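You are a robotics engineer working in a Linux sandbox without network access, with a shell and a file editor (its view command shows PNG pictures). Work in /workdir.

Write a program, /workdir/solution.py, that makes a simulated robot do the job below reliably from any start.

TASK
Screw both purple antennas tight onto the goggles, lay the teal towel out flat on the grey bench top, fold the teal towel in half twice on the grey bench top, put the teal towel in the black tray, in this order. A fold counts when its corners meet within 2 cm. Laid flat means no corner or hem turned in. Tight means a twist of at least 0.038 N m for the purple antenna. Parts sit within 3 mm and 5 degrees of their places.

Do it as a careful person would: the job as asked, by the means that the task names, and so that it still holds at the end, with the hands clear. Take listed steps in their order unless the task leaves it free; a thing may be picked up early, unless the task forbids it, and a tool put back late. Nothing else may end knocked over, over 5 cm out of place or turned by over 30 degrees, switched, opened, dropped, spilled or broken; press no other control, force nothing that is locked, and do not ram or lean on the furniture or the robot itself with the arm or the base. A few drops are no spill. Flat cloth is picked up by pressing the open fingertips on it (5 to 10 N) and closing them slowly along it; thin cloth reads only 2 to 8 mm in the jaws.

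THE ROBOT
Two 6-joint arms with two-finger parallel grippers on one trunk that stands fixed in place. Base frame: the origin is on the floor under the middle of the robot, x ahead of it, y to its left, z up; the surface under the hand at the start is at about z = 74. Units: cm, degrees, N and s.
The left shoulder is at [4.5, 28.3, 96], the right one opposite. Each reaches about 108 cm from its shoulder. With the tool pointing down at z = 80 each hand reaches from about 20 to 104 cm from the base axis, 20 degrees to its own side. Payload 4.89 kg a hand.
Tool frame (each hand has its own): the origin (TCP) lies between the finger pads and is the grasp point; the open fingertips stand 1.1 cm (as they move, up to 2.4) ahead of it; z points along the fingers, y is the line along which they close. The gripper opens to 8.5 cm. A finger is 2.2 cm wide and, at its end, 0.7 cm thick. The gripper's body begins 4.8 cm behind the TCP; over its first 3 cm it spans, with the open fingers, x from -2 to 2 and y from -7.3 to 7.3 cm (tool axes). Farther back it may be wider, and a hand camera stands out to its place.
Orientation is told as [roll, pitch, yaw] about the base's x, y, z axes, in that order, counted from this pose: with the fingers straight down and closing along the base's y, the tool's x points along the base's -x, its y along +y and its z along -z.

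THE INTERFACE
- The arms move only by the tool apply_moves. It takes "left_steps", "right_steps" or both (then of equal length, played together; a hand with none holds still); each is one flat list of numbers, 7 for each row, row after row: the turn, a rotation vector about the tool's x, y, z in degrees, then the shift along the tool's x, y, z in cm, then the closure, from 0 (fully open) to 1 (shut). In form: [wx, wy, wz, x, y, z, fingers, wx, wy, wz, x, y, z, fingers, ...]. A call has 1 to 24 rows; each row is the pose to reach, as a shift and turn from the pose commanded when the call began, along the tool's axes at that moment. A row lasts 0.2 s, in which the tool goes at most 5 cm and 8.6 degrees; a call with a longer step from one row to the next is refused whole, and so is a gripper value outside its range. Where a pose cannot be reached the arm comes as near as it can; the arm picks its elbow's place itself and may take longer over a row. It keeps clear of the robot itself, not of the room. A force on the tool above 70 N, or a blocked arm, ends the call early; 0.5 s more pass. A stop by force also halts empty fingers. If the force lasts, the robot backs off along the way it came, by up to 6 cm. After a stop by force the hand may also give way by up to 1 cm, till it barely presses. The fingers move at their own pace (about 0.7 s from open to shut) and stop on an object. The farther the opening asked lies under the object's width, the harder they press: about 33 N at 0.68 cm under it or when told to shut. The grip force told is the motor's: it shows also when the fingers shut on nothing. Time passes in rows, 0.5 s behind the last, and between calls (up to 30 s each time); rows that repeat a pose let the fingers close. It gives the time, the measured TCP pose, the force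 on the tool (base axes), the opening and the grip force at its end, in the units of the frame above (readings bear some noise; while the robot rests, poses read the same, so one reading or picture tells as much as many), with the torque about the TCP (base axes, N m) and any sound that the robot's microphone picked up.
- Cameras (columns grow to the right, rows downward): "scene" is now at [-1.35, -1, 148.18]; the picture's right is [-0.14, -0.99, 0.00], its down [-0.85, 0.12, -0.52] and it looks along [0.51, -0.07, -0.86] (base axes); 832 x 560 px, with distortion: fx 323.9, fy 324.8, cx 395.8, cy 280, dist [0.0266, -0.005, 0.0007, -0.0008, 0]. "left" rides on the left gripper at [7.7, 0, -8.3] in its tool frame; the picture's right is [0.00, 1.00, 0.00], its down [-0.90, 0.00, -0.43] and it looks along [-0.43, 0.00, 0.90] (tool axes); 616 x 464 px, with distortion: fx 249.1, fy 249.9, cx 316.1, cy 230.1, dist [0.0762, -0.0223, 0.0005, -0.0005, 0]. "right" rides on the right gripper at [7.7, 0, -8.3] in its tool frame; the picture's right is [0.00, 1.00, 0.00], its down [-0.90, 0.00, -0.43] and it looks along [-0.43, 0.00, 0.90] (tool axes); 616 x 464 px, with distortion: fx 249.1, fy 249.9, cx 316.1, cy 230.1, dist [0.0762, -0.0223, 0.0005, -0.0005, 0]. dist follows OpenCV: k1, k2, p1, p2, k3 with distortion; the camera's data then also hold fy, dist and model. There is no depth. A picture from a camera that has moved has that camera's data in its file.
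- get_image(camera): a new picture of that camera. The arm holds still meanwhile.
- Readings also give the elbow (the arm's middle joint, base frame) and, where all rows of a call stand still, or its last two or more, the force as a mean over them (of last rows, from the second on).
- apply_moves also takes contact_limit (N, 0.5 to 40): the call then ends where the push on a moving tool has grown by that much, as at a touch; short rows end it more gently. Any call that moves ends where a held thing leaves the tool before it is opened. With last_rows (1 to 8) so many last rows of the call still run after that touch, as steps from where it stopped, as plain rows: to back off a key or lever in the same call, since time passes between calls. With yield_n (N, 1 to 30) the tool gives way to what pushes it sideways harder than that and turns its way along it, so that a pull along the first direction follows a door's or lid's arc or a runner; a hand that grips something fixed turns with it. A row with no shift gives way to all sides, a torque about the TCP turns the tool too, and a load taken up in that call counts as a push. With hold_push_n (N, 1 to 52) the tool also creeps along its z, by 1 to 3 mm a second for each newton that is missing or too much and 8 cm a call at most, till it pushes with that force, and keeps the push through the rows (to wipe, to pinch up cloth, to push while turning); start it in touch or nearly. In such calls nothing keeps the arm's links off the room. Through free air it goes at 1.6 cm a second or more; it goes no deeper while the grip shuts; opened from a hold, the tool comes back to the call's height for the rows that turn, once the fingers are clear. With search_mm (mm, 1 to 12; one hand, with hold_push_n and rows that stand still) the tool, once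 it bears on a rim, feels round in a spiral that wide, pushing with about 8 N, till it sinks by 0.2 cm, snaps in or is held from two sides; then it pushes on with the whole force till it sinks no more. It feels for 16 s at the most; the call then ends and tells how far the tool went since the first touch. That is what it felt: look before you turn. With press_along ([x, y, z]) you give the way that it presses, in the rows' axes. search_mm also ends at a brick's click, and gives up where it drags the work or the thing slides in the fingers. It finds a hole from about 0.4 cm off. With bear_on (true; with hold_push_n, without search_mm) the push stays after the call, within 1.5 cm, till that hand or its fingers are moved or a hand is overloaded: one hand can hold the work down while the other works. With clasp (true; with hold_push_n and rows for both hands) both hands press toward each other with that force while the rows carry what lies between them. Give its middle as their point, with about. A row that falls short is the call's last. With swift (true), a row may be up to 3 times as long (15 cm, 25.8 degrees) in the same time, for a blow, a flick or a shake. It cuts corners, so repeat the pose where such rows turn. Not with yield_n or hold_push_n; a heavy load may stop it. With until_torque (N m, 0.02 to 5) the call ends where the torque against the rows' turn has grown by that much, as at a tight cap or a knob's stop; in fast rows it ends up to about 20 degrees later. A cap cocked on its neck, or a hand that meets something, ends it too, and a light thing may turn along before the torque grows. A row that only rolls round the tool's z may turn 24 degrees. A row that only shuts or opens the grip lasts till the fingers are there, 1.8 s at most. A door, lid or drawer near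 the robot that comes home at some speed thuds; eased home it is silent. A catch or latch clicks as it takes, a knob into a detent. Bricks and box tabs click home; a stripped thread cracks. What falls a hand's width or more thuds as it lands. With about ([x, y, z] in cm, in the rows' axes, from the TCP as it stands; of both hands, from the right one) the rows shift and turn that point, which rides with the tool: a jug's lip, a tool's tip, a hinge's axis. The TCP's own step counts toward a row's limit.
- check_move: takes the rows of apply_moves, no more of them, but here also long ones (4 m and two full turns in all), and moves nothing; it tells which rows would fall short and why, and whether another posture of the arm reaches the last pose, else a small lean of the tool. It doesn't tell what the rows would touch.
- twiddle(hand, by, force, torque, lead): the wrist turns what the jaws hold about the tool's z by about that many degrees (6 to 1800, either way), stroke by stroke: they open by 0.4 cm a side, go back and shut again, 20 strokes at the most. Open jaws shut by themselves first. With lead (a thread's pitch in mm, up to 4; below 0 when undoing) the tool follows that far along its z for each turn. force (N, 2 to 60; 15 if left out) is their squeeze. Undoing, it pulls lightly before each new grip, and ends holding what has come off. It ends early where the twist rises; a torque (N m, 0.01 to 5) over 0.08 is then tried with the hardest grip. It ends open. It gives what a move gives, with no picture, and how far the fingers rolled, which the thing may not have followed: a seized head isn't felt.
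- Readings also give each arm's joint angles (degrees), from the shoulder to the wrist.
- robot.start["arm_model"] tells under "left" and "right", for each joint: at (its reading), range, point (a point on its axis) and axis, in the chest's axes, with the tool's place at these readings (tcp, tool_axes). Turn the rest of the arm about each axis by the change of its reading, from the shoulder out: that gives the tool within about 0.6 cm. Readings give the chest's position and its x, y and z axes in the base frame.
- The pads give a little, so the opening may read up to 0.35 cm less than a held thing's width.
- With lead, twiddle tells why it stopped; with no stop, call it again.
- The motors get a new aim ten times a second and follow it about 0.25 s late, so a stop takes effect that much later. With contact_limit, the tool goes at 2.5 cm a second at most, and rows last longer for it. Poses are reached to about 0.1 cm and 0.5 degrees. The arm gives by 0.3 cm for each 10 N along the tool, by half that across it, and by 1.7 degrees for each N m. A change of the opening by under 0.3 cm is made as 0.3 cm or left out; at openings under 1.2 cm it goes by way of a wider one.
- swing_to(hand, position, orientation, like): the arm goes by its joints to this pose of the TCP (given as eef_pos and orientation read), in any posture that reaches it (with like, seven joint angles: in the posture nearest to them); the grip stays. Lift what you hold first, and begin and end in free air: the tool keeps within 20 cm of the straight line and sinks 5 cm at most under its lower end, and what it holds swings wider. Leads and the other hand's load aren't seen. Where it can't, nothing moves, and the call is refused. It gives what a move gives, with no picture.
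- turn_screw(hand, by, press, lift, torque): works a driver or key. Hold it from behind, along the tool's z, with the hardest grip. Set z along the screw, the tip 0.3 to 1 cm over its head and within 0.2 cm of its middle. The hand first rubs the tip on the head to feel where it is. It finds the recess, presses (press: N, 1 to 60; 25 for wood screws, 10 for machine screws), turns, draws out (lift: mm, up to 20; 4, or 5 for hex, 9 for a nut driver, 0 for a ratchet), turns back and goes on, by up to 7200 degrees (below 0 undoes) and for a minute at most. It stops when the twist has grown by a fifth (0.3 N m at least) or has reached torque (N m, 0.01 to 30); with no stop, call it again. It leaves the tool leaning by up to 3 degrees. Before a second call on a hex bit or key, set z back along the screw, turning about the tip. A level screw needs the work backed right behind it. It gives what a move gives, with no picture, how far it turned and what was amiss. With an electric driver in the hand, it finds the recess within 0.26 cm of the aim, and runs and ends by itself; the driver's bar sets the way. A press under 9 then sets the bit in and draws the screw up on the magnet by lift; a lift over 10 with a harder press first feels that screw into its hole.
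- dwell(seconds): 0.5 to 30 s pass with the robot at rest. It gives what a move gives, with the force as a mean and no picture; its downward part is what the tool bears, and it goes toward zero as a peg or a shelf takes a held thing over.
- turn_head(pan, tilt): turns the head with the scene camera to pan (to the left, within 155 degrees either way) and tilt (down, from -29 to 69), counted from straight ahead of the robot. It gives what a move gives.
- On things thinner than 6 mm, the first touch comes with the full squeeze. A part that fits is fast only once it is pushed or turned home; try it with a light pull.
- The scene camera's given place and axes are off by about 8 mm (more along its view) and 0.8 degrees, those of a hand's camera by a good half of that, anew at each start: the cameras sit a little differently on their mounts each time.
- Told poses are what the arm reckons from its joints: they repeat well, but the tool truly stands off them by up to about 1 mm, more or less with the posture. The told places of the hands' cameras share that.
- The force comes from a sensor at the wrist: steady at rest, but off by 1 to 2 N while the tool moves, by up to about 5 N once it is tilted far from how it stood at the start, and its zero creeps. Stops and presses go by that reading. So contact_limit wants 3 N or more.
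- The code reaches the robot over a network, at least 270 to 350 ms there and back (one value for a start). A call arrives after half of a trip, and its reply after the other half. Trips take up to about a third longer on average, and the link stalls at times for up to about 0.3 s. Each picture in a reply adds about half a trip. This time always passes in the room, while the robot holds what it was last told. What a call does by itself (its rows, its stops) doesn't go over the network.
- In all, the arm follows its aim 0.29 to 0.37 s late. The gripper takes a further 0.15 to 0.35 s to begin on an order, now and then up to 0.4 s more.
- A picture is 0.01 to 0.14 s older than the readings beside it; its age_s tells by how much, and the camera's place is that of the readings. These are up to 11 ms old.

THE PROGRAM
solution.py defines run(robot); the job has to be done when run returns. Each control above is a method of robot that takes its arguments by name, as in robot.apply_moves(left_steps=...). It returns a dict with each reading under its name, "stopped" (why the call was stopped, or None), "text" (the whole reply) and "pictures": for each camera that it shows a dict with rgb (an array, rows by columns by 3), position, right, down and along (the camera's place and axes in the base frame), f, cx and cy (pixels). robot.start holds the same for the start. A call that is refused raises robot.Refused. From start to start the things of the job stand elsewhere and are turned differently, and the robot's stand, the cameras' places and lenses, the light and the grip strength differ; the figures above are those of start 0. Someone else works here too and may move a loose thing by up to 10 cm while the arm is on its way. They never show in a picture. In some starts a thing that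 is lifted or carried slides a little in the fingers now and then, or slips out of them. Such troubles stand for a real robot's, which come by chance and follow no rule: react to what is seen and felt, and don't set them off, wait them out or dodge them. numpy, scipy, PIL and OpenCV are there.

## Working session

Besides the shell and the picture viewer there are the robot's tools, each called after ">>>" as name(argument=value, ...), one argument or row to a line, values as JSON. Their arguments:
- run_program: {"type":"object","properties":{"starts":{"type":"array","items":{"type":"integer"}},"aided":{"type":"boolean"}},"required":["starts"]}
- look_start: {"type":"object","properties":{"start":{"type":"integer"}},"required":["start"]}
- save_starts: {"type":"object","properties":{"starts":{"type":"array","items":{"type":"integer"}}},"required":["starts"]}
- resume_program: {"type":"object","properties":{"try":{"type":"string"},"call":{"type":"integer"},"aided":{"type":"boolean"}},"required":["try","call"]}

Start 0 reads:
t: 0.0
left_eef_pos: [50.82, 23.65, 109.94]
left_orientation: [0.0, 0.0, 0.0]
left_ft_force: [0.0, 0.0, 0.0]
left_torque: [0.0, 0.0, 0.0]
left_gripper_width: 8.52
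left_grasp_force: 0.1
left_joint angles: [6.2, -3.2, 0.0, 99.5, 96.3, 90.0, 6.2]
left_elbow: [3.5, 41.59, 138.41]
right_eef_pos: [50.64, -23.98, 109.61]
right_orientation: [0.0, 0.0, 0.0]
right_ft_force: [0.0, 0.0, 0.0]
right_torque: [0.0, 0.0, 0.0]
right_gripper_width: 8.52
right_grasp_force: 0.1
right_joint angles: [5.8, -3.6, 0.0, 100.3, 96.7, 90.0, 5.8]
right_elbow: [3.31, -41.6, 138.39]
chest position: [-0.01, 0.0, 96.0]
chest axes: [[1.0, 0.0, 0.0], [0.0, 1.0, 0.0], [0.0, 0.0, 1.0]]
head pan, tilt: [-7.9, 59.0]
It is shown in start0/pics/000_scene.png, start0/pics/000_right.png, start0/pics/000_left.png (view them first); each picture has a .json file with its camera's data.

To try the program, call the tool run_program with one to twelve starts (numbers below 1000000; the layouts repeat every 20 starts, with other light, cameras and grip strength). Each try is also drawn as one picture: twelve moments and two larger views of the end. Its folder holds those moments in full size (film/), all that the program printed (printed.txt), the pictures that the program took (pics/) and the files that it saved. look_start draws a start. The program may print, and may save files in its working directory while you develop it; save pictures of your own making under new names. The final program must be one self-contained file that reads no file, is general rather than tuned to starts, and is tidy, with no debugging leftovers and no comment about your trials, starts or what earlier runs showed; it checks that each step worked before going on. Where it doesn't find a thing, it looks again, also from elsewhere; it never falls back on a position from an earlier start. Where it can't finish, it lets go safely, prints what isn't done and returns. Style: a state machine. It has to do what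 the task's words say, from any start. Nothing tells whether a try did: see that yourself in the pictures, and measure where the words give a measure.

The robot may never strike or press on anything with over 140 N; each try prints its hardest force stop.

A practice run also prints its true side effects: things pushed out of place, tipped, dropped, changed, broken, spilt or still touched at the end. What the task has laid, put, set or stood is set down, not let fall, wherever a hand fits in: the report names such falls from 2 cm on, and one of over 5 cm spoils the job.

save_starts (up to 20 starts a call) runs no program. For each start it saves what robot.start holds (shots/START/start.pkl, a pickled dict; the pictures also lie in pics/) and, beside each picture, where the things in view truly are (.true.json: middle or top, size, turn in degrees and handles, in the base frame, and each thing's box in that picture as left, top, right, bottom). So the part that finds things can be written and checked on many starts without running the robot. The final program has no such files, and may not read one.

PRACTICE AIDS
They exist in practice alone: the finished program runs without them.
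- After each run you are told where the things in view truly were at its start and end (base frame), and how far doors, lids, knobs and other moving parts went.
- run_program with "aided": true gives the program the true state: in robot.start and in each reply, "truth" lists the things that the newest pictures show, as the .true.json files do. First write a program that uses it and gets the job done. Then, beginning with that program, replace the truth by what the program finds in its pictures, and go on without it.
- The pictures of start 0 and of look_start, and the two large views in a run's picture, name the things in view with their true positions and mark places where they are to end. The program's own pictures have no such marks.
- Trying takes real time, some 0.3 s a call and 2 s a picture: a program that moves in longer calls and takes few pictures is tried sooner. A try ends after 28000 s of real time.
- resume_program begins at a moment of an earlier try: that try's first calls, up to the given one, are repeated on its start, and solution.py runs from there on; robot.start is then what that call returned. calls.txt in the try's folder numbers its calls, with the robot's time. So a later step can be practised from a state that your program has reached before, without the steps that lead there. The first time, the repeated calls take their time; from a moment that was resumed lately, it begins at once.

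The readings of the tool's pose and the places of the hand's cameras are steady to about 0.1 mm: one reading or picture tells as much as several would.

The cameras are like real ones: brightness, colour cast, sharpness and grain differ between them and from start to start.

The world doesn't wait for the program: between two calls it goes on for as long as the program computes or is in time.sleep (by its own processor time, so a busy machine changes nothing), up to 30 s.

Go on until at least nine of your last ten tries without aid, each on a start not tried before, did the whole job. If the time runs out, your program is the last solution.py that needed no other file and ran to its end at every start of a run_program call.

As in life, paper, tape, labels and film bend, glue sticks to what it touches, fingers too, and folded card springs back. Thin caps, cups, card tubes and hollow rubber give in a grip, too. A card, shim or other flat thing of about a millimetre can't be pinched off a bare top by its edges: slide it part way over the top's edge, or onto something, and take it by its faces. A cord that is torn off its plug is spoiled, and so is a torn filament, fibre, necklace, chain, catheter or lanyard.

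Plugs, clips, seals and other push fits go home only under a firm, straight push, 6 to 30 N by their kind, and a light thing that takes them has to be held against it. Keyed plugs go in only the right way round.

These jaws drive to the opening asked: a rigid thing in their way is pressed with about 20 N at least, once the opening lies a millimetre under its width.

```bash
cd /workdir; ls -laR . | head -50; cat start0/pics/*.json; nproc; free -g; python3 -c "import cv2, numpy, scipy, sys; print(cv2.__version__, numpy.__version__, scipy.__version__, sys.version)"
```

```text
.:
total 16
drwxr-xr-x  4 agent agent 4096 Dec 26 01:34 .
drwxr-xr-x 22 root  root  4096 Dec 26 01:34 ..
drwxr-xr-x  2 agent agent 4096 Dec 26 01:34 pics
drwxr-xr-x  3 agent agent 4096 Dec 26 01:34 start0

./pics:
total 8
drwxr-xr-x 2 agent agent 4096 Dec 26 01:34 .
drwxr-xr-x 4 agent agent 4096 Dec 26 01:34 ..

./start0:
total 12
drwxr-xr-x 3 agent agent 4096 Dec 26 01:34 .
drwxr-xr-x 4 agent agent 4096 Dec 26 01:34 ..
drwxr-xr-x 2 agent agent 4096 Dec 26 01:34 pics

./start0/pics:
total 1228
drwxr-xr-x 2 agent agent   4096 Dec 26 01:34 .
drwxr-xr-x 3 agent agent   4096 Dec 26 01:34 ..
-rw-r--r-- 1 agent agent    273 Jan  1  1970 000_left.json
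-rw-r--r-- 1 agent agent 374700 Jan  1  1970 000_left.png
-rw-r--r-- 1 agent agent    274 Jan  1  1970 000_right.json
-rw-r--r-- 1 agent agent 326596 Jan  1  1970 000_right.png
-rw-r--r-- 1 agent agent    274 Jan  1  1970 000_scene.json
-rw-r--r-- 1 agent agent 528820 Jan  1  1970 000_scene.png
{"position": [43.15, 23.61, 118.26], "right": [-0.0005, 1.0, 0.0016], "down": [0.9029, -0.0002, 0.4298], "along": [0.4298, 0.0015, -0.9029], "f": 249.1, "cx": 316.1, "cy": 230.1, "fy": 249.9, "dist": [0.0762, -0.0223, 0.0005, -0.0005, 0], "model": "radial", "age_s": 0.039}{"position": [42.98, -24.05, 117.92], "right": [-0.0005, 1.0, 0.0012], "down": [0.9032, -0.0001, 0.4292], "along": [0.4292, 0.0013, -0.9032], "f": 249.1, "cx": 316.1, "cy": 230.1, "fy": 249.9, "dist": [0.0762, -0.0223, 0.0005, -0.0005, 0], "model": "radial", "age_s": 0.037}{"position": [-1.35, -1.0, 148.18], "right": [-0.1372, -0.9905, 0.0], "down": [-0.8488, 0.1175, -0.5155], "along": [0.5107, -0.0707, -0.8569], "f": 323.9, "cx": 395.8, "cy": 280.0, "fy": 324.8, "dist": [0.0266, -0.005, 0.0007, -0.0008, 0], "model": "radial", "age_s": 0.036}2
               total        used        free      shared  buff/cache   available
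Mem:               3           0           3           0           0           3
Swap:              0           0           0
4.12.0 2.3.5 1.16.1 3.13.15 (main, Aug  5 2026, 12:25:43) [GCC 15.3.0]
```

View /workdir/start0/pics/000_scene.png

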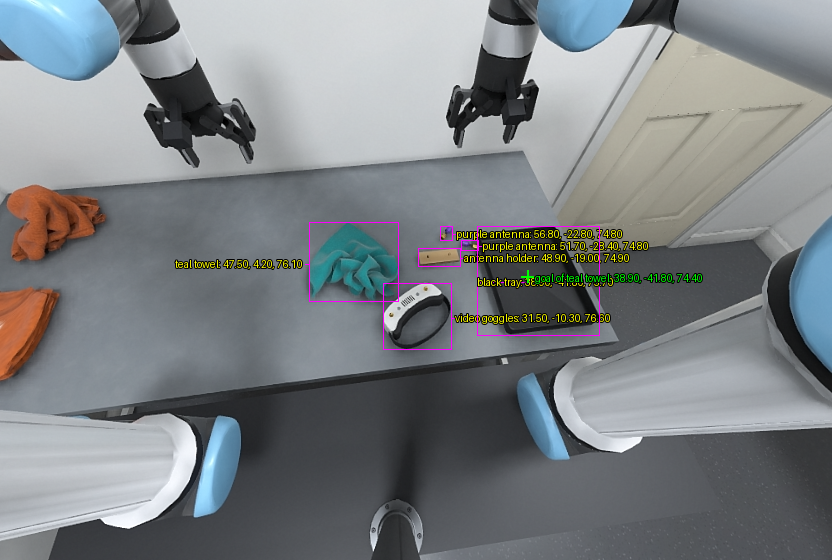

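View /workdir/start0/pics/000_right.png

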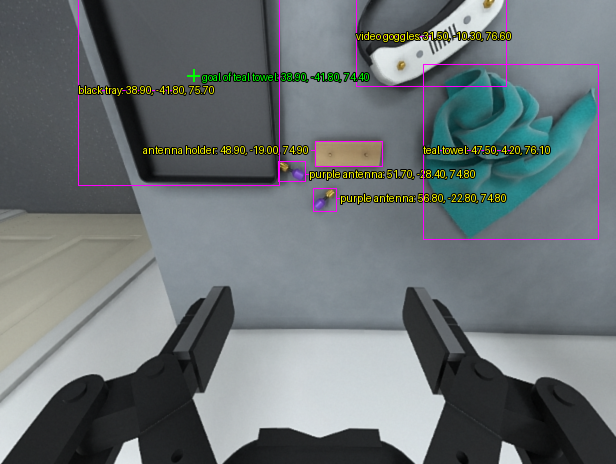

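View /workdir/start0/pics/000_left.png

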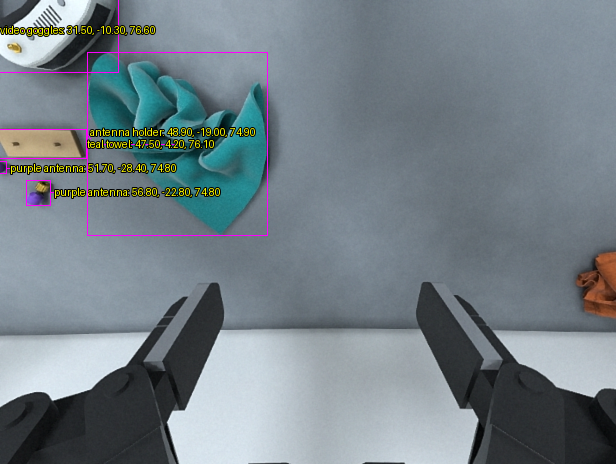

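>>> save_starts(
  starts=[0,1,2,3,4,5,6,7,8,9,10,11,12,13,14,15,16,17,18,19],
)

```text
shots/0: start.pkl, pics/000_scene.true.json, pics/000_right.true.json, pics/000_left.true.json
shots/1: start.pkl, pics/000_scene.true.json, pics/000_right.true.json, pics/000_left.true.json
shots/2: start.pkl, pics/000_scene.true.json, pics/000_right.true.json, pics/000_left.true.json
shots/3: start.pkl, pics/000_scene.true.json, pics/000_right.true.json, pics/000_left.true.json
shots/4: start.pkl, pics/000_scene.true.json, pics/000_right.true.json, pics/000_left.true.json
shots/5: start.pkl, pics/000_scene.true.json, pics/000_right.true.json, pics/000_left.true.json
shots/6: start.pkl, pics/000_scene.true.json, pics/000_right.true.json, pics/000_left.true.json
shots/7: start.pkl, pics/000_scene.true.json, pics/000_right.true.json, pics/000_left.true.json
shots/8: start.pkl, pics/000_scene.true.json, pics/000_right.true.json, pics/000_left.true.json
shots/9: start.pkl, pics/000_scene.true.json, pics/000_right.true.json, pics/000_left.true.json
shots/10: start.pkl, pics/000_scene.true.json, pics/000_right.true.json, pics/000_left.true.json
shots/11: start.pkl, pics/000_scene.true.json, pics/000_right.true.json, pics/000_left.true.json
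shots/12: start.pkl, pics/000_scene.true.json, pics/000_right.true.json, pics/000_left.true.json
shots/13: start.pkl, pics/000_scene.true.json, pics/000_right.true.json, pics/000_left.true.json
shots/14: start.pkl, pics/000_scene.true.json, pics/000_right.true.json, pics/000_left.true.json
shots/15: start.pkl, pics/000_scene.true.json, pics/000_right.true.json, pics/000_left.true.json
shots/16: start.pkl, pics/000_scene.true.json, pics/000_right.true.json, pics/000_left.true.json
shots/17: start.pkl, pics/000_scene.true.json, pics/000_right.true.json, pics/000_left.true.json
shots/18: start.pkl, pics/000_scene.true.json, pics/000_right.true.json, pics/000_left.true.json
shots/19: start.pkl, pics/000_scene.true.json, pics/000_right.true.json, pics/000_left.true.json
```

```bash
cd /workdir; ls -la shots/0 shots/0/pics; cat shots/0/pics/000_scene.true.json; echo; python3 -c "
import pickle
d=pickle.load(open('shots/0/start.pkl','rb'))
for k,v in d.items():
    if k=='pictures':
        for c,p in v.items(): print(c,{a:(b if a!='rgb' else b.shape) for a,b in p.items()})
    else: print(k,':',v)
"
```

```text
shots/0:
total 3060
drwxr-xr-x  3 agent agent    4096 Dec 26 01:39 .
drwxr-xr-x 22 agent agent    4096 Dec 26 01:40 ..
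drwxr-xr-x  2 agent agent    4096 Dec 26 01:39 pics
-rw-r--r--  1 agent agent 3117700 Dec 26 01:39 start.pkl

shots/0/pics:
total 1276
drwxr-xr-x 2 agent agent   4096 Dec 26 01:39 .
drwxr-xr-x 3 agent agent   4096 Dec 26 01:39 ..
-rw-r--r-- 1 agent agent    273 Jan  1  1970 000_left.json
-rw-r--r-- 1 agent agent 392041 Jan  1  1970 000_left.png
-rw-r--r-- 1 agent agent   1300 Jan  1  1970 000_left.true.json
-rw-r--r-- 1 agent agent    274 Jan  1  1970 000_right.json
-rw-r--r-- 1 agent agent 329640 Jan  1  1970 000_right.png
-rw-r--r-- 1 agent agent   1337 Jan  1  1970 000_right.true.json
-rw-r--r-- 1 agent agent    274 Jan  1  1970 000_scene.json
-rw-r--r-- 1 agent agent 546996 Jan  1  1970 000_scene.png
-rw-r--r-- 1 agent agent   1341 Jan  1  1970 000_scene.true.json
{"time_s": 0.0, "things": [{"name": "video goggles", "centre": [31.5, -10.3, 76.6], "size": [17.2, 11.9, 5.2], "yaw": 123.0, "tilt": 0, "foot_top_z": [74.0, 79.2], "box": [383, 283, 451, 349]}, {"name": "purple antenna", "centre": [56.8, -22.8, 74.8], "size": [1.7, 1.6, 4.6], "yaw": 45.0, "tilt": 87, "foot_top_z": [73.9, 75.7], "box": [440, 226, 452, 240]}, {"name": "purple antenna", "centre": [51.7, -28.4, 74.8], "size": [1.7, 1.6, 4.6], "yaw": 152.0, "tilt": 87, "foot_top_z": [73.9, 75.7], "box": [461, 240, 478, 250]}, {"name": "teal towel", "centre": [47.5, 4.2, 76.1], "corners": [[38.9, -5.5, 74.7], [56.9, -2.2, 74.3], [64.9, 5.4, 74.3], [40.1, 15.3, 75.2]], "top_z": 81.2, "own_corners": [[45.8, 6.1, 74.3], [38.9, -5.5, 74.7], [64.9, 5.4, 74.3], [40.1, 15.3, 75.2]], "lies_open": 0.32, "box": [309, 222, 398, 301]}, {"name": "grey bench top", "top": [54.9, 26.0, 74.0], "size": [164.4, 68.4], "yaw": -90.0}, {"name": "black tray", "top": [38.9, -41.8, 74.4], "size": [21.0, 28.0], "yaw": -90.0}, {"name": "antenna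 holder", "centre": [48.9, -19.0, 74.9], "size": [11.0, 4.0, 1.8], "yaw": -90.0, "tilt": 0, "foot_top_z": [74.0, 75.8], "box": [418, 248, 460, 266]}, {"name": "black tray", "centre": [38.9, -41.8, 75.7], "size": [22.0, 29.0, 3.5], "yaw": -90.0, "tilt": 0, "foot_top_z": [74.0, 77.5], "box": [477, 226, 599, 335]}]}
stopped : None
text : t: 0.0
left_eef_pos: [50.82, 23.65, 109.94]
left_orientation: [0.0, 0.0, 0.0]
left_ft_force: [0.0, 0.0, 0.0]
left_torque: [0.0, 0.0, 0.0]
left_gripper_width: 8.52
left_grasp_force: 0.1
left_joint angles: [6.2, -3.2, 0.0, 99.5, 96.3, 90.0, 6.2]
left_elbow: [3.5, 41.59, 138.41]
right_eef_pos: [50.64, -23.98, 109.61]
right_orientation: [0.0, 0.0, 0.0]
right_ft_force: [0.0, 0.0, 0.0]
right_torque: [0.0, 0.0, 0.0]
right_gripper_width: 8.52
right_grasp_force: 0.1
right_joint angles: [5.8, -3.6, 0.0, 100.3, 96.7, 90.0, 5.8]
right_elbow: [3.31, -41.6, 138.39]
chest position: [-0.01, 0.0, 96.0]
chest axes: [[1.0, 0.0, 0.0], [0.0, 1.0, 0.0], [0.0, 0.0, 1.0]]
head pan, tilt: [-7.9, 59.0]
t : 0.0
left_eef_pos : [50.82, 23.65, 109.94]
left_orientation : [0.0, 0.0, 0.0]
left_ft_force : [0.0, 0.0, 0.0]
left_torque : [0.0, 0.0, 0.0]
left_gripper_width : 8.52
left_grasp_force : 0.1
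left_joint angles : [6.2, -3.2, 0.0, 99.5, 96.3, 90.0, 6.2]
left_elbow : [3.5, 41.59, 138.41]
right_eef_pos : [50.64, -23.98, 109.61]
right_orientation : [0.0, 0.0, 0.0]
right_ft_force : [0.0, 0.0, 0.0]
right_torque : [0.0, 0.0, 0.0]
right_gripper_width : 8.52
right_grasp_force : 0.1
right_joint angles : [5.8, -3.6, 0.0, 100.3, 96.7, 90.0, 5.8]
right_elbow : [3.31, -41.6, 138.39]
chest position : [-0.01, 0.0, 96.0]
chest axes : [[1.0, 0.0, 0.0], [0.0, 1.0, 0.0], [0.0, 0.0, 1.0]]
head pan, tilt : [-7.9, 59.0]
scene {'position': array([ -1.35,  -1.  , 148.18]), 'right': array([-0.1372, -0.9905,  0.    ]), 'down': array([-0.8488,  0.1175, -0.5155]), 'along': array([ 0.5107, -0.0707, -0.8569]), 'f': 323.9, 'cx': 395.8, 'cy': 280.0, 'fy': 324.8, 'dist': array([ 0.0266, -0.005 ,  0.0007, -0.0008,  0.    ]), 'model': 'radial', 'age_s': 0.036, 'rgb': (560, 832, 3)}
right {'position': array([ 42.98, -24.05, 117.92]), 'right': array([-5.0e-04,  1.0e+00,  1.2e-03]), 'down': array([ 9.032e-01, -1.000e-04,  4.292e-01]), 'along': array([ 0.4292,  0.0013, -0.9032]), 'f': 249.1, 'cx': 316.1, 'cy': 230.1, 'fy': 249.9, 'dist': array([ 0.0762, -0.0223,  0.0005, -0.0005,  0.    ]), 'model': 'radial', 'age_s': 0.037, 'rgb': (464, 616, 3)}
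left {'position': array([ 43.15,  23.61, 118.26]), 'right': array([-5.0e-04,  1.0e+00,  1.6e-03]), 'down': array([ 9.029e-01, -2.000e-04,  4.298e-01]), 'along': array([ 0.4298,  0.0015, -0.9029]), 'f': 249.1, 'cx': 316.1, 'cy': 230.1, 'fy': 249.9, 'dist': array([ 0.0762, -0.0223,  0.0005, -0.0005,  0.    ]), 'model': 'radial', 'age_s': 0.039, 'rgb': (464, 616, 3)}
arm_model : {'left': {'at': [6.21, -3.25, 0.0, 99.54, 96.29, 90.0, 6.21], 'range': [[-170.0, 170.0], [-95.0, 112.0], [0.0, 0.0], [2.0, 164.0], [-66.0, 273.0], [-170.0, 170.0], [-175.0, 175.0]], 'point': [[6.0, 42.0, 0.0], [4.51, 28.28, 0.0], [4.51, 28.28, 0.0], [3.53, 41.56, 42.43], [42.27, 37.35, 38.13], [40.89, 24.72, 38.13], [50.83, 23.64, 28.13]], 'axis': [[0.0, 0.0, -1.0], [0.1082, 0.9941, 0.0], [0.0, 0.0, 0.0], [0.1082, 0.9941, 0.0], [-0.1082, -0.9941, 0.0], [0.9941, -0.1082, -0.0001], [0.0001, 0.0, 1.0]], 'slides': [False, False, False, False, False, False, False], 'tcp': [50.83, 23.64, 13.93], 'tool_axes': [[-1.0, 0.0, 0.0001], [0.0, 1.0, 0.0], [-0.0001, 0.0, -1.0]]}, 'right': {'at': [5.8, -3.62, 0.0, 100.34, 96.69, 90.0, 5.8], 'range': [[-170.0, 170.0], [-95.0, 112.0], [0.0, 0.0], [2.0, 164.0], [-66.0, 273.0], [-170.0, 170.0], [-175.0, 175.0]], 'point': [[6.0, -42.0, 0.0], [4.6, -28.27, 0.0], [4.6, -28.27, 0.0], [3.26, -41.57, 42.42], [41.99, -37.64, 37.83], [40.71, -25.0, 37.83], [50.65, -23.99, 27.82]], 'axis': [[0.0, 0.0, 1.0], [-0.1011, 0.9949, 0.0], [0.0, 0.0, 0.0], [-0.1011, 0.9949, 0.0], [0.1011, -0.9949, 0.0], [-0.9949, -0.1011, 0.0005], [-0.0005, 0.0, -1.0]], 'slides': [False, False, False, False, False, False, False], 'tcp': [50.64, -23.99, 13.62], 'tool_axes': [[-1.0, 0.0, 0.0005], [0.0, 1.0, 0.0], [-0.0005, 0.0, -1.0]]}}
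```

```bash
cd /workdir; mkdir -p v; python3 -c "
import pickle,cv2,numpy as np
for g in range(2):
    ims=[]
    for s in range(g*10,g*10+10):
        d=pickle.load(open(f'shots/{s}/start.pkl','rb'))
        im=d['pictures']['scene']['rgb'][100:420,60:780,::-1].copy()
        cv2.putText(im,str(s),(5,25),0,1,(0,255,255),2)
        ims.append(im)
    cv2.imwrite(f'v/m{g}.png',np.vstack([np.hstack(ims[i:i+2]) for i in range(0,10,2)]))
"
```

```text
(no output)
```

View /workdir/v/m0.png

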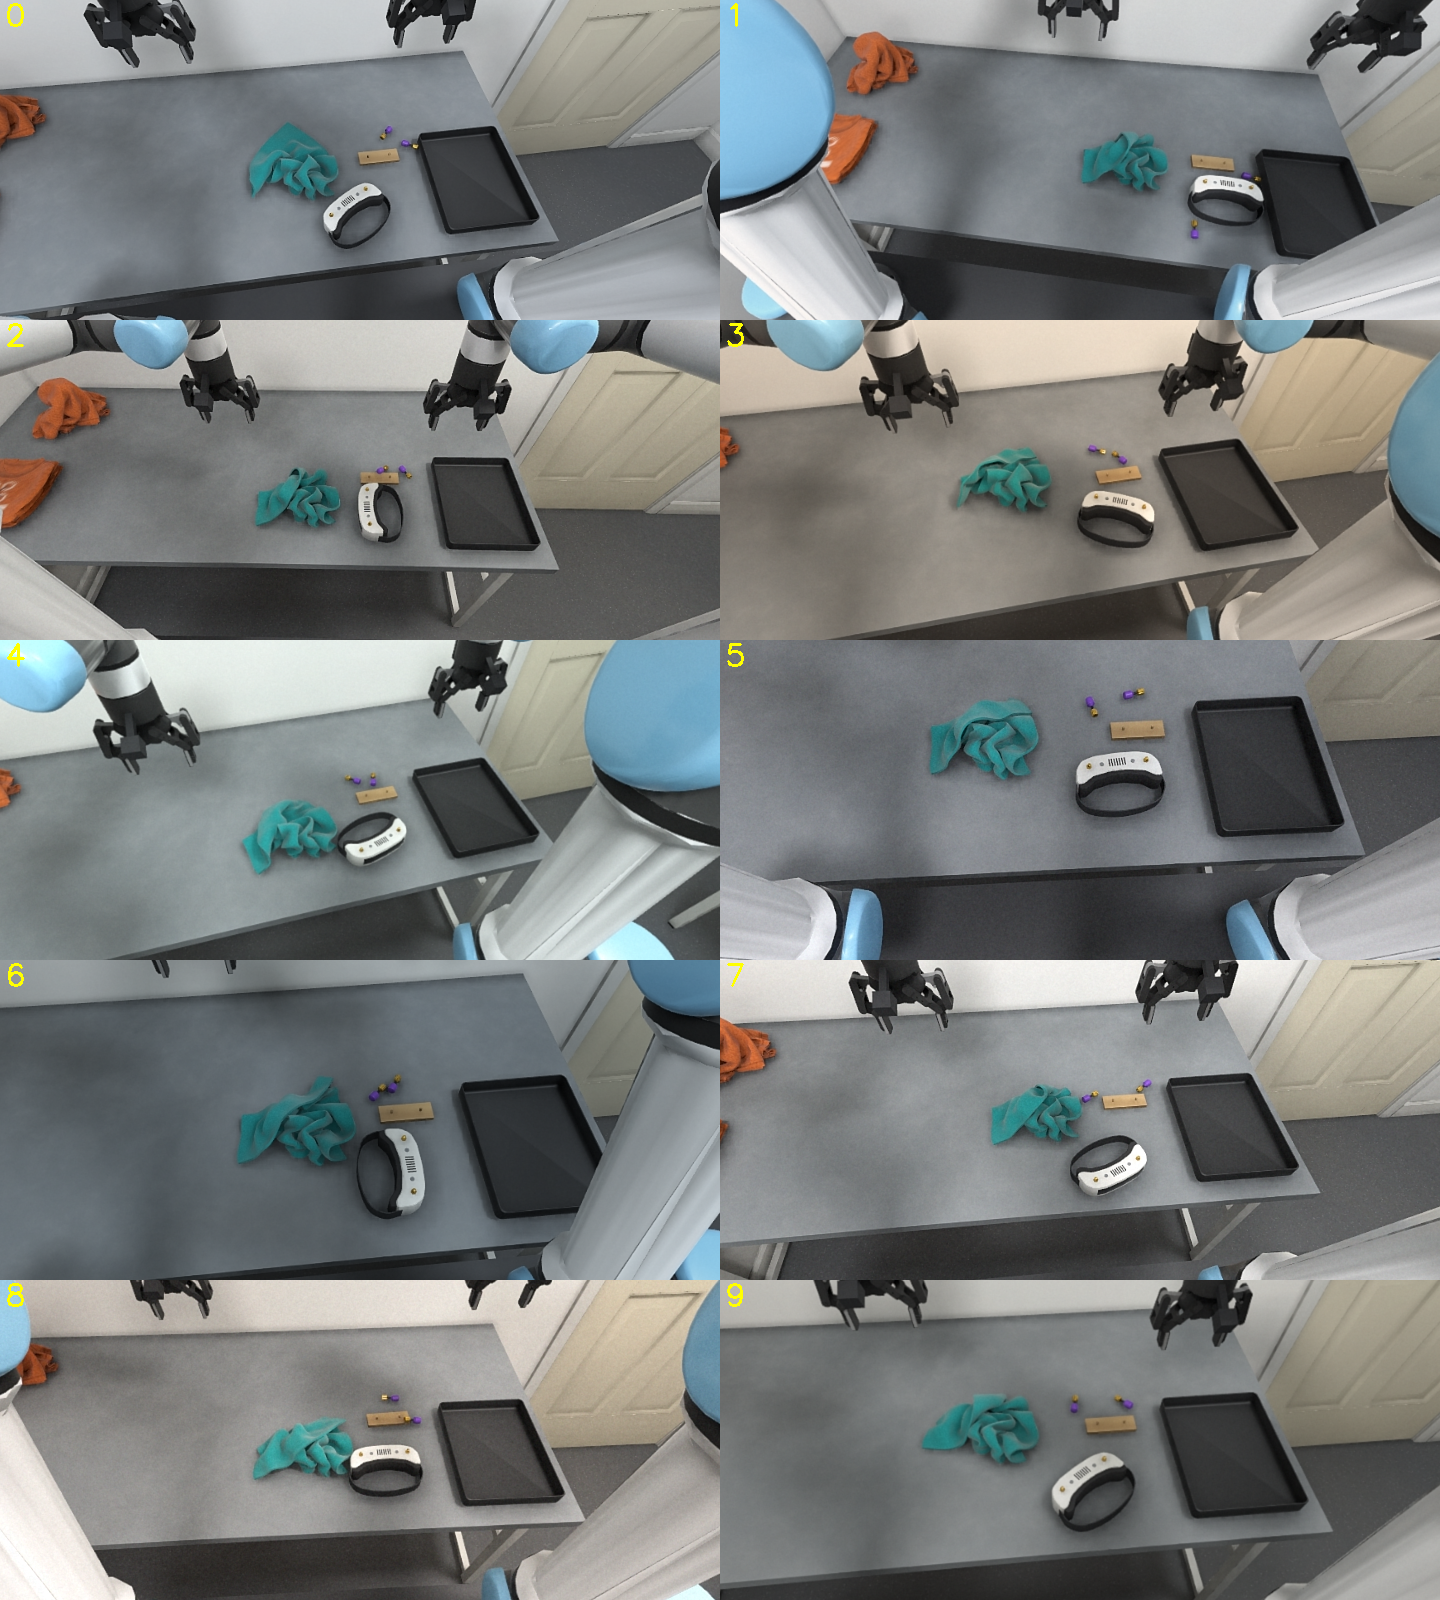

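View /workdir/v/m1.png

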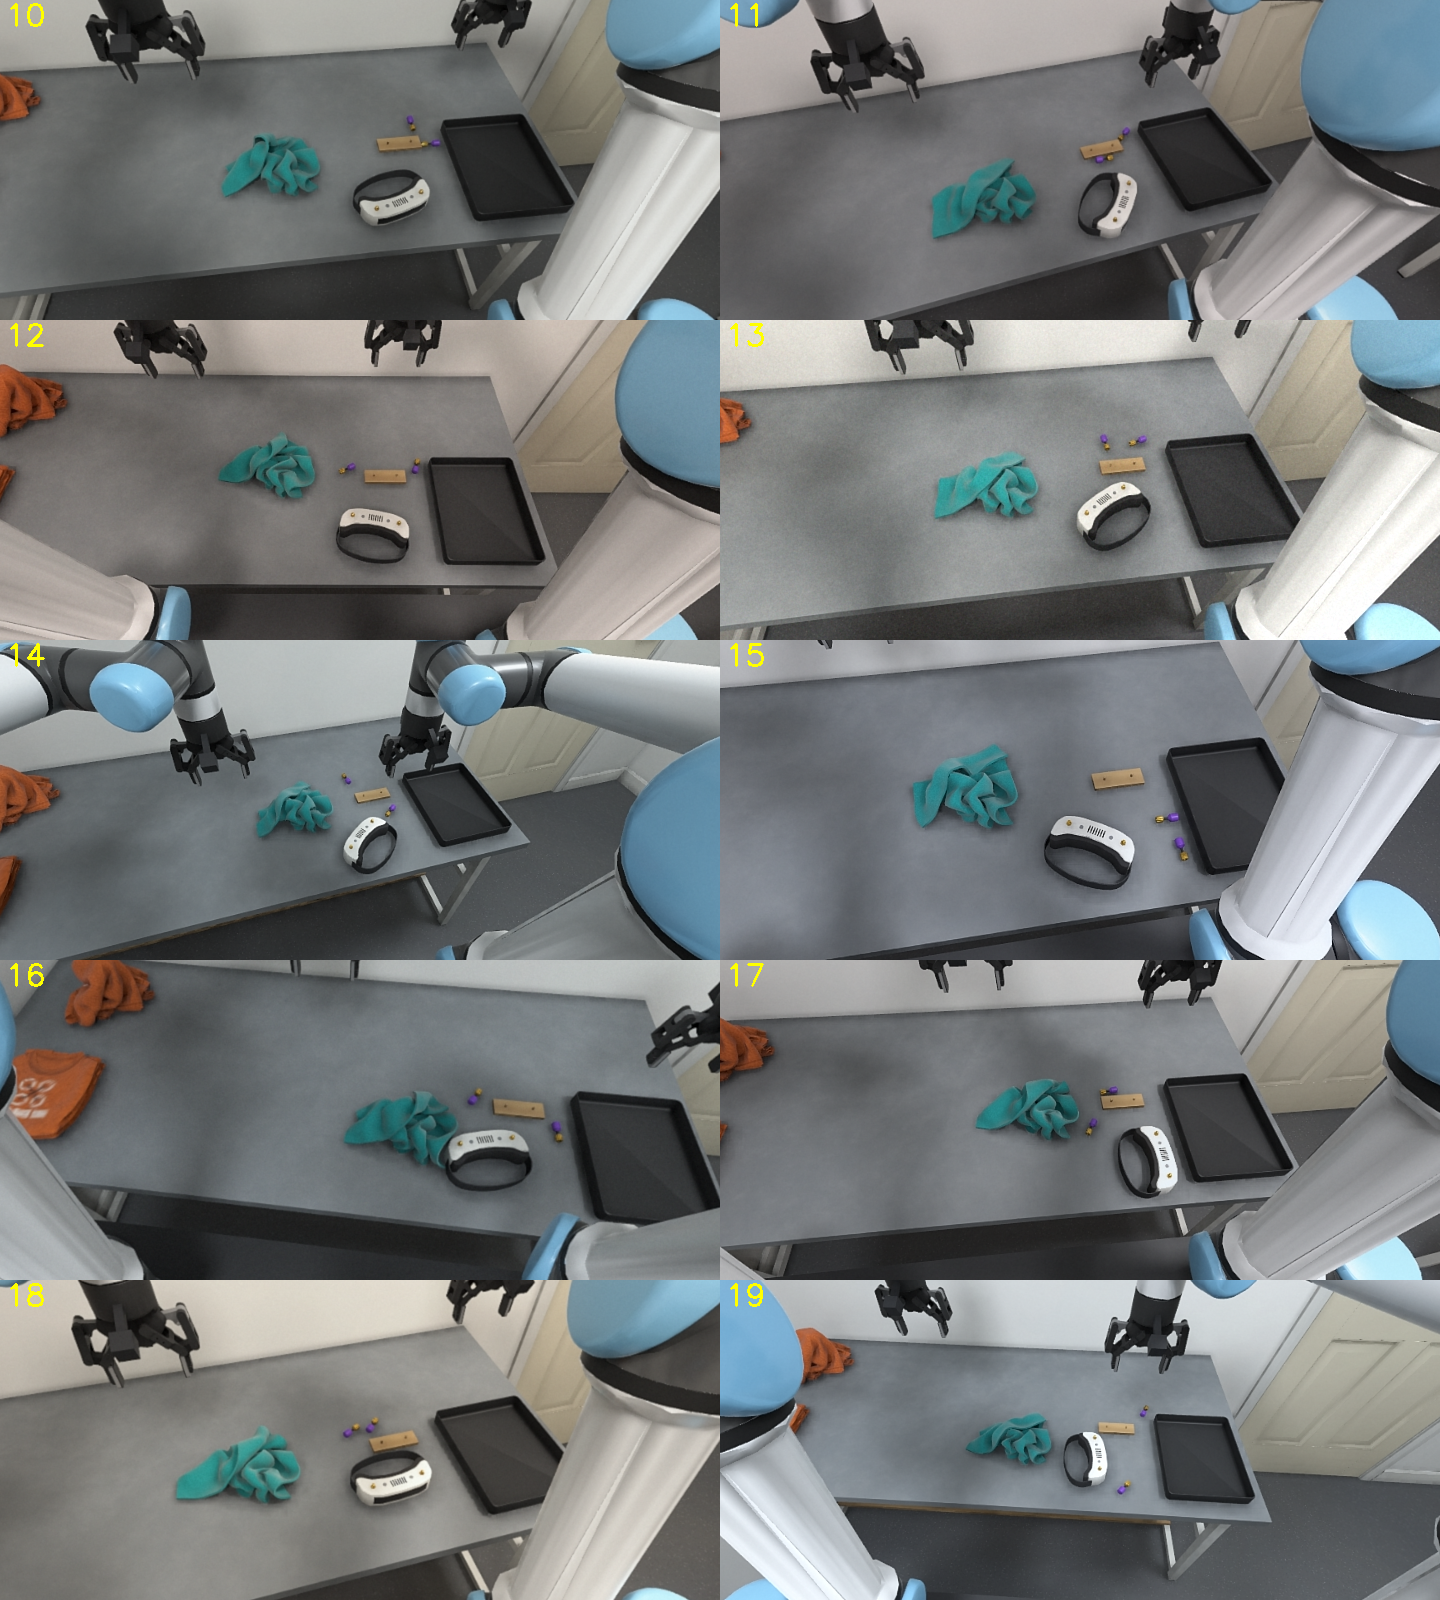

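```bash
cd /workdir; python3 -c "
import json,pickle
for s in range(20):
    t=json.load(open(f'shots/{s}/pics/000_scene.true.json'))['things']
    d=pickle.load(open(f'shots/{s}/start.pkl','rb'))
    print('==',s,d['left_eef_pos'],d['right_eef_pos'],d['head pan, tilt'], d['chest position'])
    for o in t:
        if o['name']=='teal towel': print('  towel',o['centre'],o['lies_open'],o['top_z'])
        elif 'centre' in o: print('  ',o['name'][:9],o['centre'],o['size'],o['yaw'],o['tilt'])
        elif 'bench' in o['name']: print('  ',o['name'][:9],o['top'],o['size'],o['yaw'])
"
```

```text
== 0 [50.82, 23.65, 109.94] [50.64, -23.98, 109.61] [-7.9, 59.0] [-0.01, 0.0, 96.0]
   video gog [31.5, -10.3, 76.6] [17.2, 11.9, 5.2] 123.0 0
   purple an [56.8, -22.8, 74.8] [1.7, 1.6, 4.6] 45.0 87
   purple an [51.7, -28.4, 74.8] [1.7, 1.6, 4.6] 152.0 87
  towel [47.5, 4.2, 76.1] 0.32 81.2
   grey benc [54.9, 26.0, 74.0] [164.4, 68.4] -90.0
   antenna h [48.9, -19.0, 74.9] [11.0, 4.0, 1.8] -90.0 0
   black tra [38.9, -41.8, 75.7] [22.0, 29.0, 3.5] -90.0 0
== 1 [55.81, 5.07, 109.76] [57.6, -45.67, 105.44] [7.7, 58.5] [0.01, 0.0, 95.99]
   video gog [41.7, -35.2, 76.6] [17.2, 11.9, 5.2] 88.0 0
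   purple an [50.4, -43.4, 74.8] [1.7, 1.6, 4.6] 168.0 87
   purple an [33.3, -27.5, 74.8] [1.7, 1.6, 4.6] -95.0 87
  towel [51.1, -10.5, 76.5] 0.24 82.6
   grey benc [59.9, 11.0, 74.0] [164.4, 68.4] -90.0
   antenna h [53.9, -34.0, 74.9] [11.0, 4.0, 1.8] -90.0 0
   black tra [43.9, -56.8, 75.7] [22.0, 29.0, 3.5] -90.0 0
== 2 [55.7, 25.32, 102.02] [51.46, -22.19, 104.36] [0.6, 54.0] [0.01, 0.0, 95.99]
   video gog [49.7, -9.7, 76.6] [17.2, 11.9, 5.2] -178.0 0
   purple an [64.6, -17.9, 74.8] [1.7, 1.6, 4.6] 125.0 87
   purple an [64.9, -11.2, 75.5] [1.7, 1.6, 4.6] -130.0 67
  towel [53.7, 11.9, 76.6] 0.24 81.4
   grey benc [69.9, 31.0, 74.0] [164.4, 68.4] -90.0
   black tra [53.9, -36.8, 75.7] [22.0, 29.0, 3.5] -90.0 0
   antenna h [62.3, -10.2, 74.9] [11.0, 4.0, 1.8] -90.0 0
== 3 [54.65, 12.43, 102.13] [51.92, -37.89, 100.66] [-11.0, 52.4] [-0.0, 0.02, 96.01]
   video gog [45.1, -24.2, 76.6] [17.2, 11.9, 5.2] 64.0 0
   purple an [64.5, -30.9, 74.8] [1.7, 1.6, 4.6] -63.0 87
   purple an [68.3, -25.8, 74.8] [1.7, 1.6, 4.6] 150.0 87
  towel [61.2, -1.1, 76.6] 0.23 82.3
   grey benc [64.9, 16.0, 74.0] [164.4, 68.4] -90.0
   antenna h [58.9, -29.0, 74.9] [11.0, 4.0, 1.8] -90.0 0
   black tra [48.9, -51.8, 75.7] [22.0, 29.0, 3.5] -90.0 0
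== 4 [53.69, 16.09, 105.27] [57.58, -42.43, 104.15] [-13.0, 51.6] [0.01, -0.01, 96.01]
   video gog [49.9, -23.1, 76.6] [17.2, 11.9, 5.2] -72.0 0
   purple an [71.1, -24.3, 74.8] [1.7, 1.6, 4.6] -41.0 87
   purple an [69.8, -29.9, 74.8] [1.7, 1.6, 4.6] -108.0 87
  towel [56.0, -4.2, 76.3] 0.26 80.9
   grey benc [69.9, 16.0, 74.0] [164.4, 68.4] -90.0
   black tra [53.9, -51.8, 75.7] [22.0, 29.0, 3.5] -90.0 0
   antenna h [63.9, -29.0, 74.9] [11.0, 4.0, 1.8] -90.0 0
== 5 [52.21, 28.64, 100.83] [52.85, -18.67, 108.1] [-2.5, 66.7] [0.01, 0.01, 96.0]
   video gog [35.6, -13.6, 76.6] [17.2, 11.9, 5.2] 94.0 0
   purple an [55.2, -10.1, 74.8] [1.7, 1.6, 4.6] 104.0 87
   purple an [58.2, -19.3, 74.8] [1.7, 1.6, 4.6] -164.0 87
  towel [47.8, 11.7, 76.6] 0.24 82.1
   grey benc [54.9, 26.0, 74.0] [164.4, 68.4] -90.0
   antenna h [48.9, -19.0, 74.9] [11.0, 4.0, 1.8] -90.0 0
   black tra [38.9, -41.8, 75.7] [22.0, 29.0, 3.5] -90.0 0
== 6 [54.12, 14.71, 108.13] [66.7, -24.08, 103.74] [-5.4, 58.8] [0.02, -0.01, 96.0]
   video gog [35.1, -13.2, 76.6] [17.2, 11.9, 5.2] -1.0 0
   purple an [56.4, -17.9, 74.8] [1.7, 1.6, 4.6] -121.0 87
   purple an [54.5, -13.9, 74.8] [1.7, 1.6, 4.6] -132.0 87
  towel [47.1, 2.4, 76.3] 0.24 80.9
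   grey benc [54.9, 26.0, 74.0] [164.4, 68.4] -90.0
   antenna h [48.9, -19.0, 74.9] [11.0, 4.0, 1.8] -90.0 0
   black tra [38.9, -41.8, 75.7] [22.0, 29.0, 3.5] -90.0 0
== 7 [52.91, 18.56, 106.51] [49.65, -26.04, 108.09] [-5.1, 56.0] [0.01, -0.01, 96.01]
   video gog [40.3, -16.4, 76.6] [17.2, 11.9, 5.2] -66.0 0
   purple an [61.2, -15.4, 74.8] [1.7, 1.6, 4.6] -148.0 87
   purple an [63.6, -30.1, 74.8] [1.7, 1.6, 4.6] 36.0 87
  towel [56.4, -2.0, 76.4] 0.24 81.3
   grey benc [64.9, 21.0, 74.0] [164.4, 68.4] -90.0
   antenna h [58.9, -24.0, 74.9] [11.0, 4.0, 1.8] -90.0 0
   black tra [48.9, -46.8, 75.7] [22.0, 29.0, 3.5] -90.0 0
== 8 [69.67, 28.38, 101.28] [59.95, -34.27, 107.96] [-2.7, 55.3] [0.01, 0.01, 95.98]
   video gog [43.9, -14.4, 76.6] [17.2, 11.9, 5.2] 91.0 0
   purple an [68.0, -19.1, 74.8] [1.7, 1.6, 4.6] -11.0 87
   purple an [59.5, -23.6, 75.4] [1.7, 1.6, 4.6] 4.0 106
  towel [51.7, 3.7, 76.6] 0.24 81.0
   grey benc [64.9, 26.0, 74.0] [164.4, 68.4] -90.0
   black tra [48.9, -41.8, 75.7] [22.0, 29.0, 3.5] -90.0 0
   antenna h [60.7, -17.4, 74.9] [11.0, 4.0, 1.8] -88.0 0
== 9 [56.73, 20.24, 106.33] [54.01, -28.67, 101.49] [-5.4, 54.8] [0.0, -0.01, 95.99]
   video gog [41.3, -12.8, 76.6] [17.2, 11.9, 5.2] 125.0 0
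   purple an [65.5, -11.7, 74.8] [1.7, 1.6, 4.6] -101.0 87
   purple an [65.2, -23.1, 74.8] [1.7, 1.6, 4.6] -47.0 87
  towel [59.8, 7.8, 76.5] 0.24 82.4
   grey benc [64.9, 26.0, 74.0] [164.4, 68.4] -90.0
   antenna h [58.9, -19.0, 74.9] [11.0, 4.0, 1.8] -90.0 0
   black tra [48.9, -41.8, 75.7] [22.0, 29.0, 3.5] -90.0 0
== 10 [51.84, 21.24, 109.62] [68.4, -39.43, 99.83] [-6.5, 52.7] [-0.0, 0.02, 95.99]
   video gog [47.6, -18.3, 76.6] [17.2, 11.9, 5.2] -73.0 0
   purple an [70.5, -28.8, 74.8] [1.7, 1.6, 4.6] 92.0 87
   purple an [62.9, -32.0, 74.8] [1.7, 1.6, 4.6] -2.0 87
  towel [59.3, 8.0, 76.6] 0.25 83.3
   grey benc [69.9, 21.0, 74.0] [164.4, 68.4] -90.0
   antenna h [63.9, -24.0, 74.9] [11.0, 4.0, 1.8] -90.0 0
   black tra [53.9, -46.8, 75.7] [22.0, 29.0, 3.5] -90.0 0
== 11 [55.09, 10.5, 108.13] [54.97, -42.9, 101.75] [-16.6, 51.1] [0.02, 0.0, 96.0]
   video gog [46.4, -28.5, 76.6] [17.2, 11.9, 5.2] -39.0 0
   purple an [67.4, -41.8, 74.8] [1.7, 1.6, 4.6] 39.0 87
   purple an [60.3, -33.3, 74.8] [1.7, 1.6, 4.6] 178.0 87
  towel [56.3, -2.4, 76.4] 0.25 80.7
   grey benc [69.9, 11.0, 74.0] [164.4, 68.4] -90.0
   antenna h [63.9, -34.0, 74.9] [11.0, 4.0, 1.8] -90.0 0
   black tra [53.9, -56.8, 75.7] [22.0, 29.0, 3.5] -90.0 0
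== 12 [54.82, 31.67, 102.53] [60.22, -13.76, 101.87] [0.5, 59.1] [-0.01, -0.01, 96.0]
   video gog [30.9, -9.5, 76.6] [17.2, 11.9, 5.2] 79.0 0
   purple an [51.4, -3.9, 74.8] [1.7, 1.6, 4.6] 28.0 87
   purple an [52.3, -22.7, 74.8] [1.7, 1.6, 4.6] -109.0 87
  towel [51.4, 15.7, 76.4] 0.26 81.6
   grey benc [54.9, 31.0, 74.0] [164.4, 68.4] -90.0
   antenna h [48.9, -14.0, 74.9] [11.0, 4.0, 1.8] -90.0 0
   black tra [38.9, -36.8, 75.7] [22.0, 29.0, 3.5] -90.0 0
== 13 [54.52, 13.01, 110.04] [65.71, -40.13, 104.63] [-6.1, 55.1] [-0.01, -0.01, 96.02]
   video gog [43.9, -18.8, 76.6] [17.2, 11.9, 5.2] 122.0 0
   purple an [66.5, -29.8, 74.8] [1.7, 1.6, 4.6] 18.0 87
   purple an [67.0, -21.3, 74.8] [1.7, 1.6, 4.6] 93.0 87
  towel [55.8, 8.0, 76.5] 0.25 81.1
   grey benc [64.9, 21.0, 74.0] [164.4, 68.4] -90.0
   antenna h [58.9, -24.0, 74.9] [11.0, 4.0, 1.8] -90.0 0
   black tra [48.9, -46.8, 75.7] [22.0, 29.0, 3.5] -90.0 0
== 14 [55.66, 6.55, 103.78] [49.81, -33.22, 101.89] [-15.0, 50.2] [-0.01, -0.01, 96.01]
   video gog [49.6, -26.7, 76.6] [17.2, 11.9, 5.2] 130.0 0
   purple an [78.3, -28.1, 74.8] [1.7, 1.6, 4.6] -80.0 87
   purple an [61.1, -37.1, 74.8] [1.7, 1.6, 4.6] 40.0 87
  towel [68.0, -9.2, 76.5] 0.26 81.1
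   grey benc [74.9, 11.0, 74.0] [164.4, 68.4] -90.0
   antenna h [68.9, -34.0, 74.9] [11.0, 4.0, 1.8] -90.0 0
   black tra [58.9, -56.8, 75.7] [22.0, 29.0, 3.5] -90.0 0
== 15 [59.08, 19.01, 106.51] [67.05, -30.04, 101.73] [-8.7, 59.4] [-0.0, -0.03, 96.0]
   video gog [31.9, -14.1, 76.6] [17.2, 11.9, 5.2] 59.0 0
   purple an [37.7, -31.7, 74.8] [1.7, 1.6, 4.6] -1.0 87
   purple an [30.6, -32.5, 74.8] [1.7, 1.6, 4.6] 91.0 87
  towel [50.1, 7.8, 76.4] 0.25 81.9
   grey benc [54.9, 21.0, 74.0] [164.4, 68.4] -90.0
   antenna h [48.9, -24.0, 74.9] [11.0, 4.0, 1.8] -90.0 0
   black tra [38.9, -46.8, 75.7] [22.0, 29.0, 3.5] -90.0 0
== 16 [55.2, 9.61, 105.57] [46.66, -48.37, 100.53] [7.6, 60.2] [0.01, 0.01, 95.99]
   video gog [39.0, -25.7, 76.6] [17.2, 11.9, 5.2] 105.0 0
   purple an [56.0, -24.4, 74.8] [1.7, 1.6, 4.6] -120.0 87
   purple an [48.7, -41.6, 74.8] [1.7, 1.6, 4.6] 94.0 87
  towel [45.8, -9.3, 76.7] 0.23 82.0
   grey benc [59.9, 11.0, 74.0] [164.4, 68.4] -90.0
   black tra [43.9, -56.8, 75.7] [22.0, 29.0, 3.5] -90.0 0
   antenna h [53.9, -34.0, 74.9] [11.0, 4.0, 1.8] -90.0 0
== 17 [55.42, 8.54, 109.37] [58.79, -30.16, 101.24] [-5.3, 57.9] [-0.01, -0.0, 95.99]
   video gog [35.4, -25.6, 76.6] [17.2, 11.9, 5.2] 1.0 0
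   purple an [46.6, -14.6, 74.8] [1.7, 1.6, 4.6] 60.0 87
   purple an [57.6, -21.0, 74.8] [1.7, 1.6, 4.6] 7.0 87
  towel [53.0, -1.1, 76.6] 0.25 82.0
   grey benc [59.9, 21.0, 74.0] [164.4, 68.4] -90.0
   antenna h [53.9, -24.0, 74.9] [11.0, 4.0, 1.8] -90.0 0
   black tra [43.9, -46.8, 75.7] [22.0, 29.0, 3.5] -90.0 0
== 18 [55.24, 9.41, 110.03] [64.39, -48.33, 105.11] [-16.2, 49.0] [0.0, 0.03, 96.01]
   video gog [53.7, -29.3, 76.6] [17.2, 11.9, 5.2] -86.0 0
   purple an [69.8, -25.4, 74.8] [1.7, 1.6, 4.6] -149.0 87
   purple an [70.2, -30.8, 74.8] [1.7, 1.6, 4.6] -133.0 87
  towel [63.6, -0.2, 76.5] 0.25 81.6
   grey benc [69.9, 11.0, 74.0] [164.4, 68.4] -90.0
   black tra [53.9, -56.8, 75.7] [22.0, 29.0, 3.5] -90.0 0
   antenna h [63.9, -34.0, 74.9] [11.0, 4.0, 1.8] -90.0 0
== 19 [65.95, 35.28, 107.14] [54.59, -12.56, 108.67] [2.8, 53.5] [-0.01, -0.01, 95.99]
   video gog [55.5, -4.1, 76.6] [17.2, 11.9, 5.2] 6.0 0
   purple an [47.3, -15.0, 74.8] [1.7, 1.6, 4.6] -129.0 87
   purple an [76.9, -23.5, 74.8] [1.7, 1.6, 4.6] -114.0 87
  towel [61.7, 16.2, 76.4] 0.23 81.0
   grey benc [74.9, 31.0, 74.0] [164.4, 68.4] -90.0
   antenna h [68.9, -14.0, 74.9] [11.0, 4.0, 1.8] -90.0 0
   black tra [58.9, -36.8, 75.7] [22.0, 29.0, 3.5] -90.0 0
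```

```bash
mkdir -p /workdir/dev; cd /workdir; cat > dev/base0.py <<'EOF'
import numpy as np, cv2, time
from scipy.spatial.transform import Rotation as Rot

DOWN = np.diag([-1.0, 1.0, -1.0])
def rot(roll=0.0, pitch=0.0, yaw=0.0):
    return Rot.from_euler("xyz", [roll, pitch, yaw], degrees=True).as_matrix() @ DOWN

class Rig:
    def __init__(self, robot):
        self.robot = robot
        self.last = robot.start
        self.cmd = {h: self.pose(h) for h in ("left", "right")}
        self.grip = {h: 0.0 if self.last[h + "_gripper_width"] > 8.3 else 1.0 for h in ("left", "right")}
    def pose(self, h):
        return np.array(self.last[h + "_eef_pos"], float), rot(*self.last[h + "_orientation"])
    def rows(self, h, poses):
        p0, R0 = self.cmd[h]
        out = []
        for p, R, g in poses:
            out += list(Rot.from_matrix(R0.T @ R).as_rotvec(degrees=True)) + list(R0.T @ (p - p0)) + [g]
        return [float(v) for v in out]
    def play(self, paths, **kw):
        n = max(len(v) for v in paths.values())
        for i in range(0, n, 24):
            part = {h: [v[min(j, len(v) - 1)] for j in range(i, min(n, i + 24))] for h, v in paths.items()}
            r = self.robot.apply_moves(**{h + "_steps": self.rows(h, v) for h, v in part.items()}, **kw)
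            self.last = r
            for h, v in part.items():
                self.grip[h] = v[-1][2]
                self.cmd[h] = self.pose(h) if (r["stopped"] or kw.get("hold_push_n")) else (v[-1][0], v[-1][1])
            if r["stopped"]:
                break
        return r
    def line(self, h, p=None, R=None, g=None, step=4.0, turn=8.0, start=None):
        p0, R0 = start if start is not None else self.cmd[h]
        p = p0 if p is None else np.array(p, float)
        R = R0 if R is None else R
        g = self.grip[h] if g is None else g
        w = Rot.from_matrix(R0.T @ R).as_rotvec()
        n = max(1, int(np.ceil(max(np.linalg.norm(p - p0) / step, np.degrees(np.linalg.norm(w)) / turn))))
        return [(p0 + (p - p0) * k / n, R0 @ Rot.from_rotvec(w * k / n).as_matrix(), g) for k in range(1, n + 1)]
    def move(self, h, p=None, R=None, g=None, step=4.0, turn=8.0, **kw):
        return self.play({h: self.line(h, p, R, g, step, turn)}, **kw)
    def image(self, cam):
        r = self.robot.get_image(camera=cam)
        return r["pictures"][cam]

def things(r, name):
    t = r["truth"]
    if isinstance(t, dict): t = t.get("things", t)
    return [o for o in t if o["name"] == name]
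EOF
cat > dev/e1.py <<'EOF'
def run(robot):
    print(type(robot.start["truth"]), robot.start["truth"])
    print([a for a in dir(robot) if not a.startswith("_")])
    g = Rig(robot)
    s = robot.start
    ant = things(s, "purple antenna"); hold = things(s, "antenna holder")[0]; gog = things(s, "video goggles")[0]
    t0 = time.time()
    r = g.move("right", np.array(ant[0]["centre"]) + [0, 0, 12], rot())
    print(time.time() - t0, r["text"], list(r.keys()), r["pictures"].keys())
    t0 = time.time()
    r = robot.get_image(camera="right")
    print(time.time() - t0, r["text"], list(r.keys()), r["pictures"].keys())
    g.move("right", np.array(ant[0]["centre"]) + [4, 0, 4], rot())
    g.image("right")
    g.move("right", np.array(hold["centre"]) + [3, 0, 5], rot())
    g.image("right")
    g.move("right", np.array(hold["centre"]) + [0, 0, 10], rot())
    g.move("right", np.array(gog["centre"]) + [3, 0, 10], rot())
    g.image("right")
    g.move("right", np.array(gog["centre"]) + [3, -4, 7], rot())
    g.image("right")
    g.move("right", np.array(gog["centre"]) + [3, -4, 8], rot(0, -25, 0))
    r = robot.get_image(camera="right")
    print(r["truth"])
    g.move("right", np.array(gog["centre"]) + [10, -10, 30], rot(0, 0, 0))
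EOF
cat dev/base0.py dev/e1.py > solution.py
```

```text
(no output)
```

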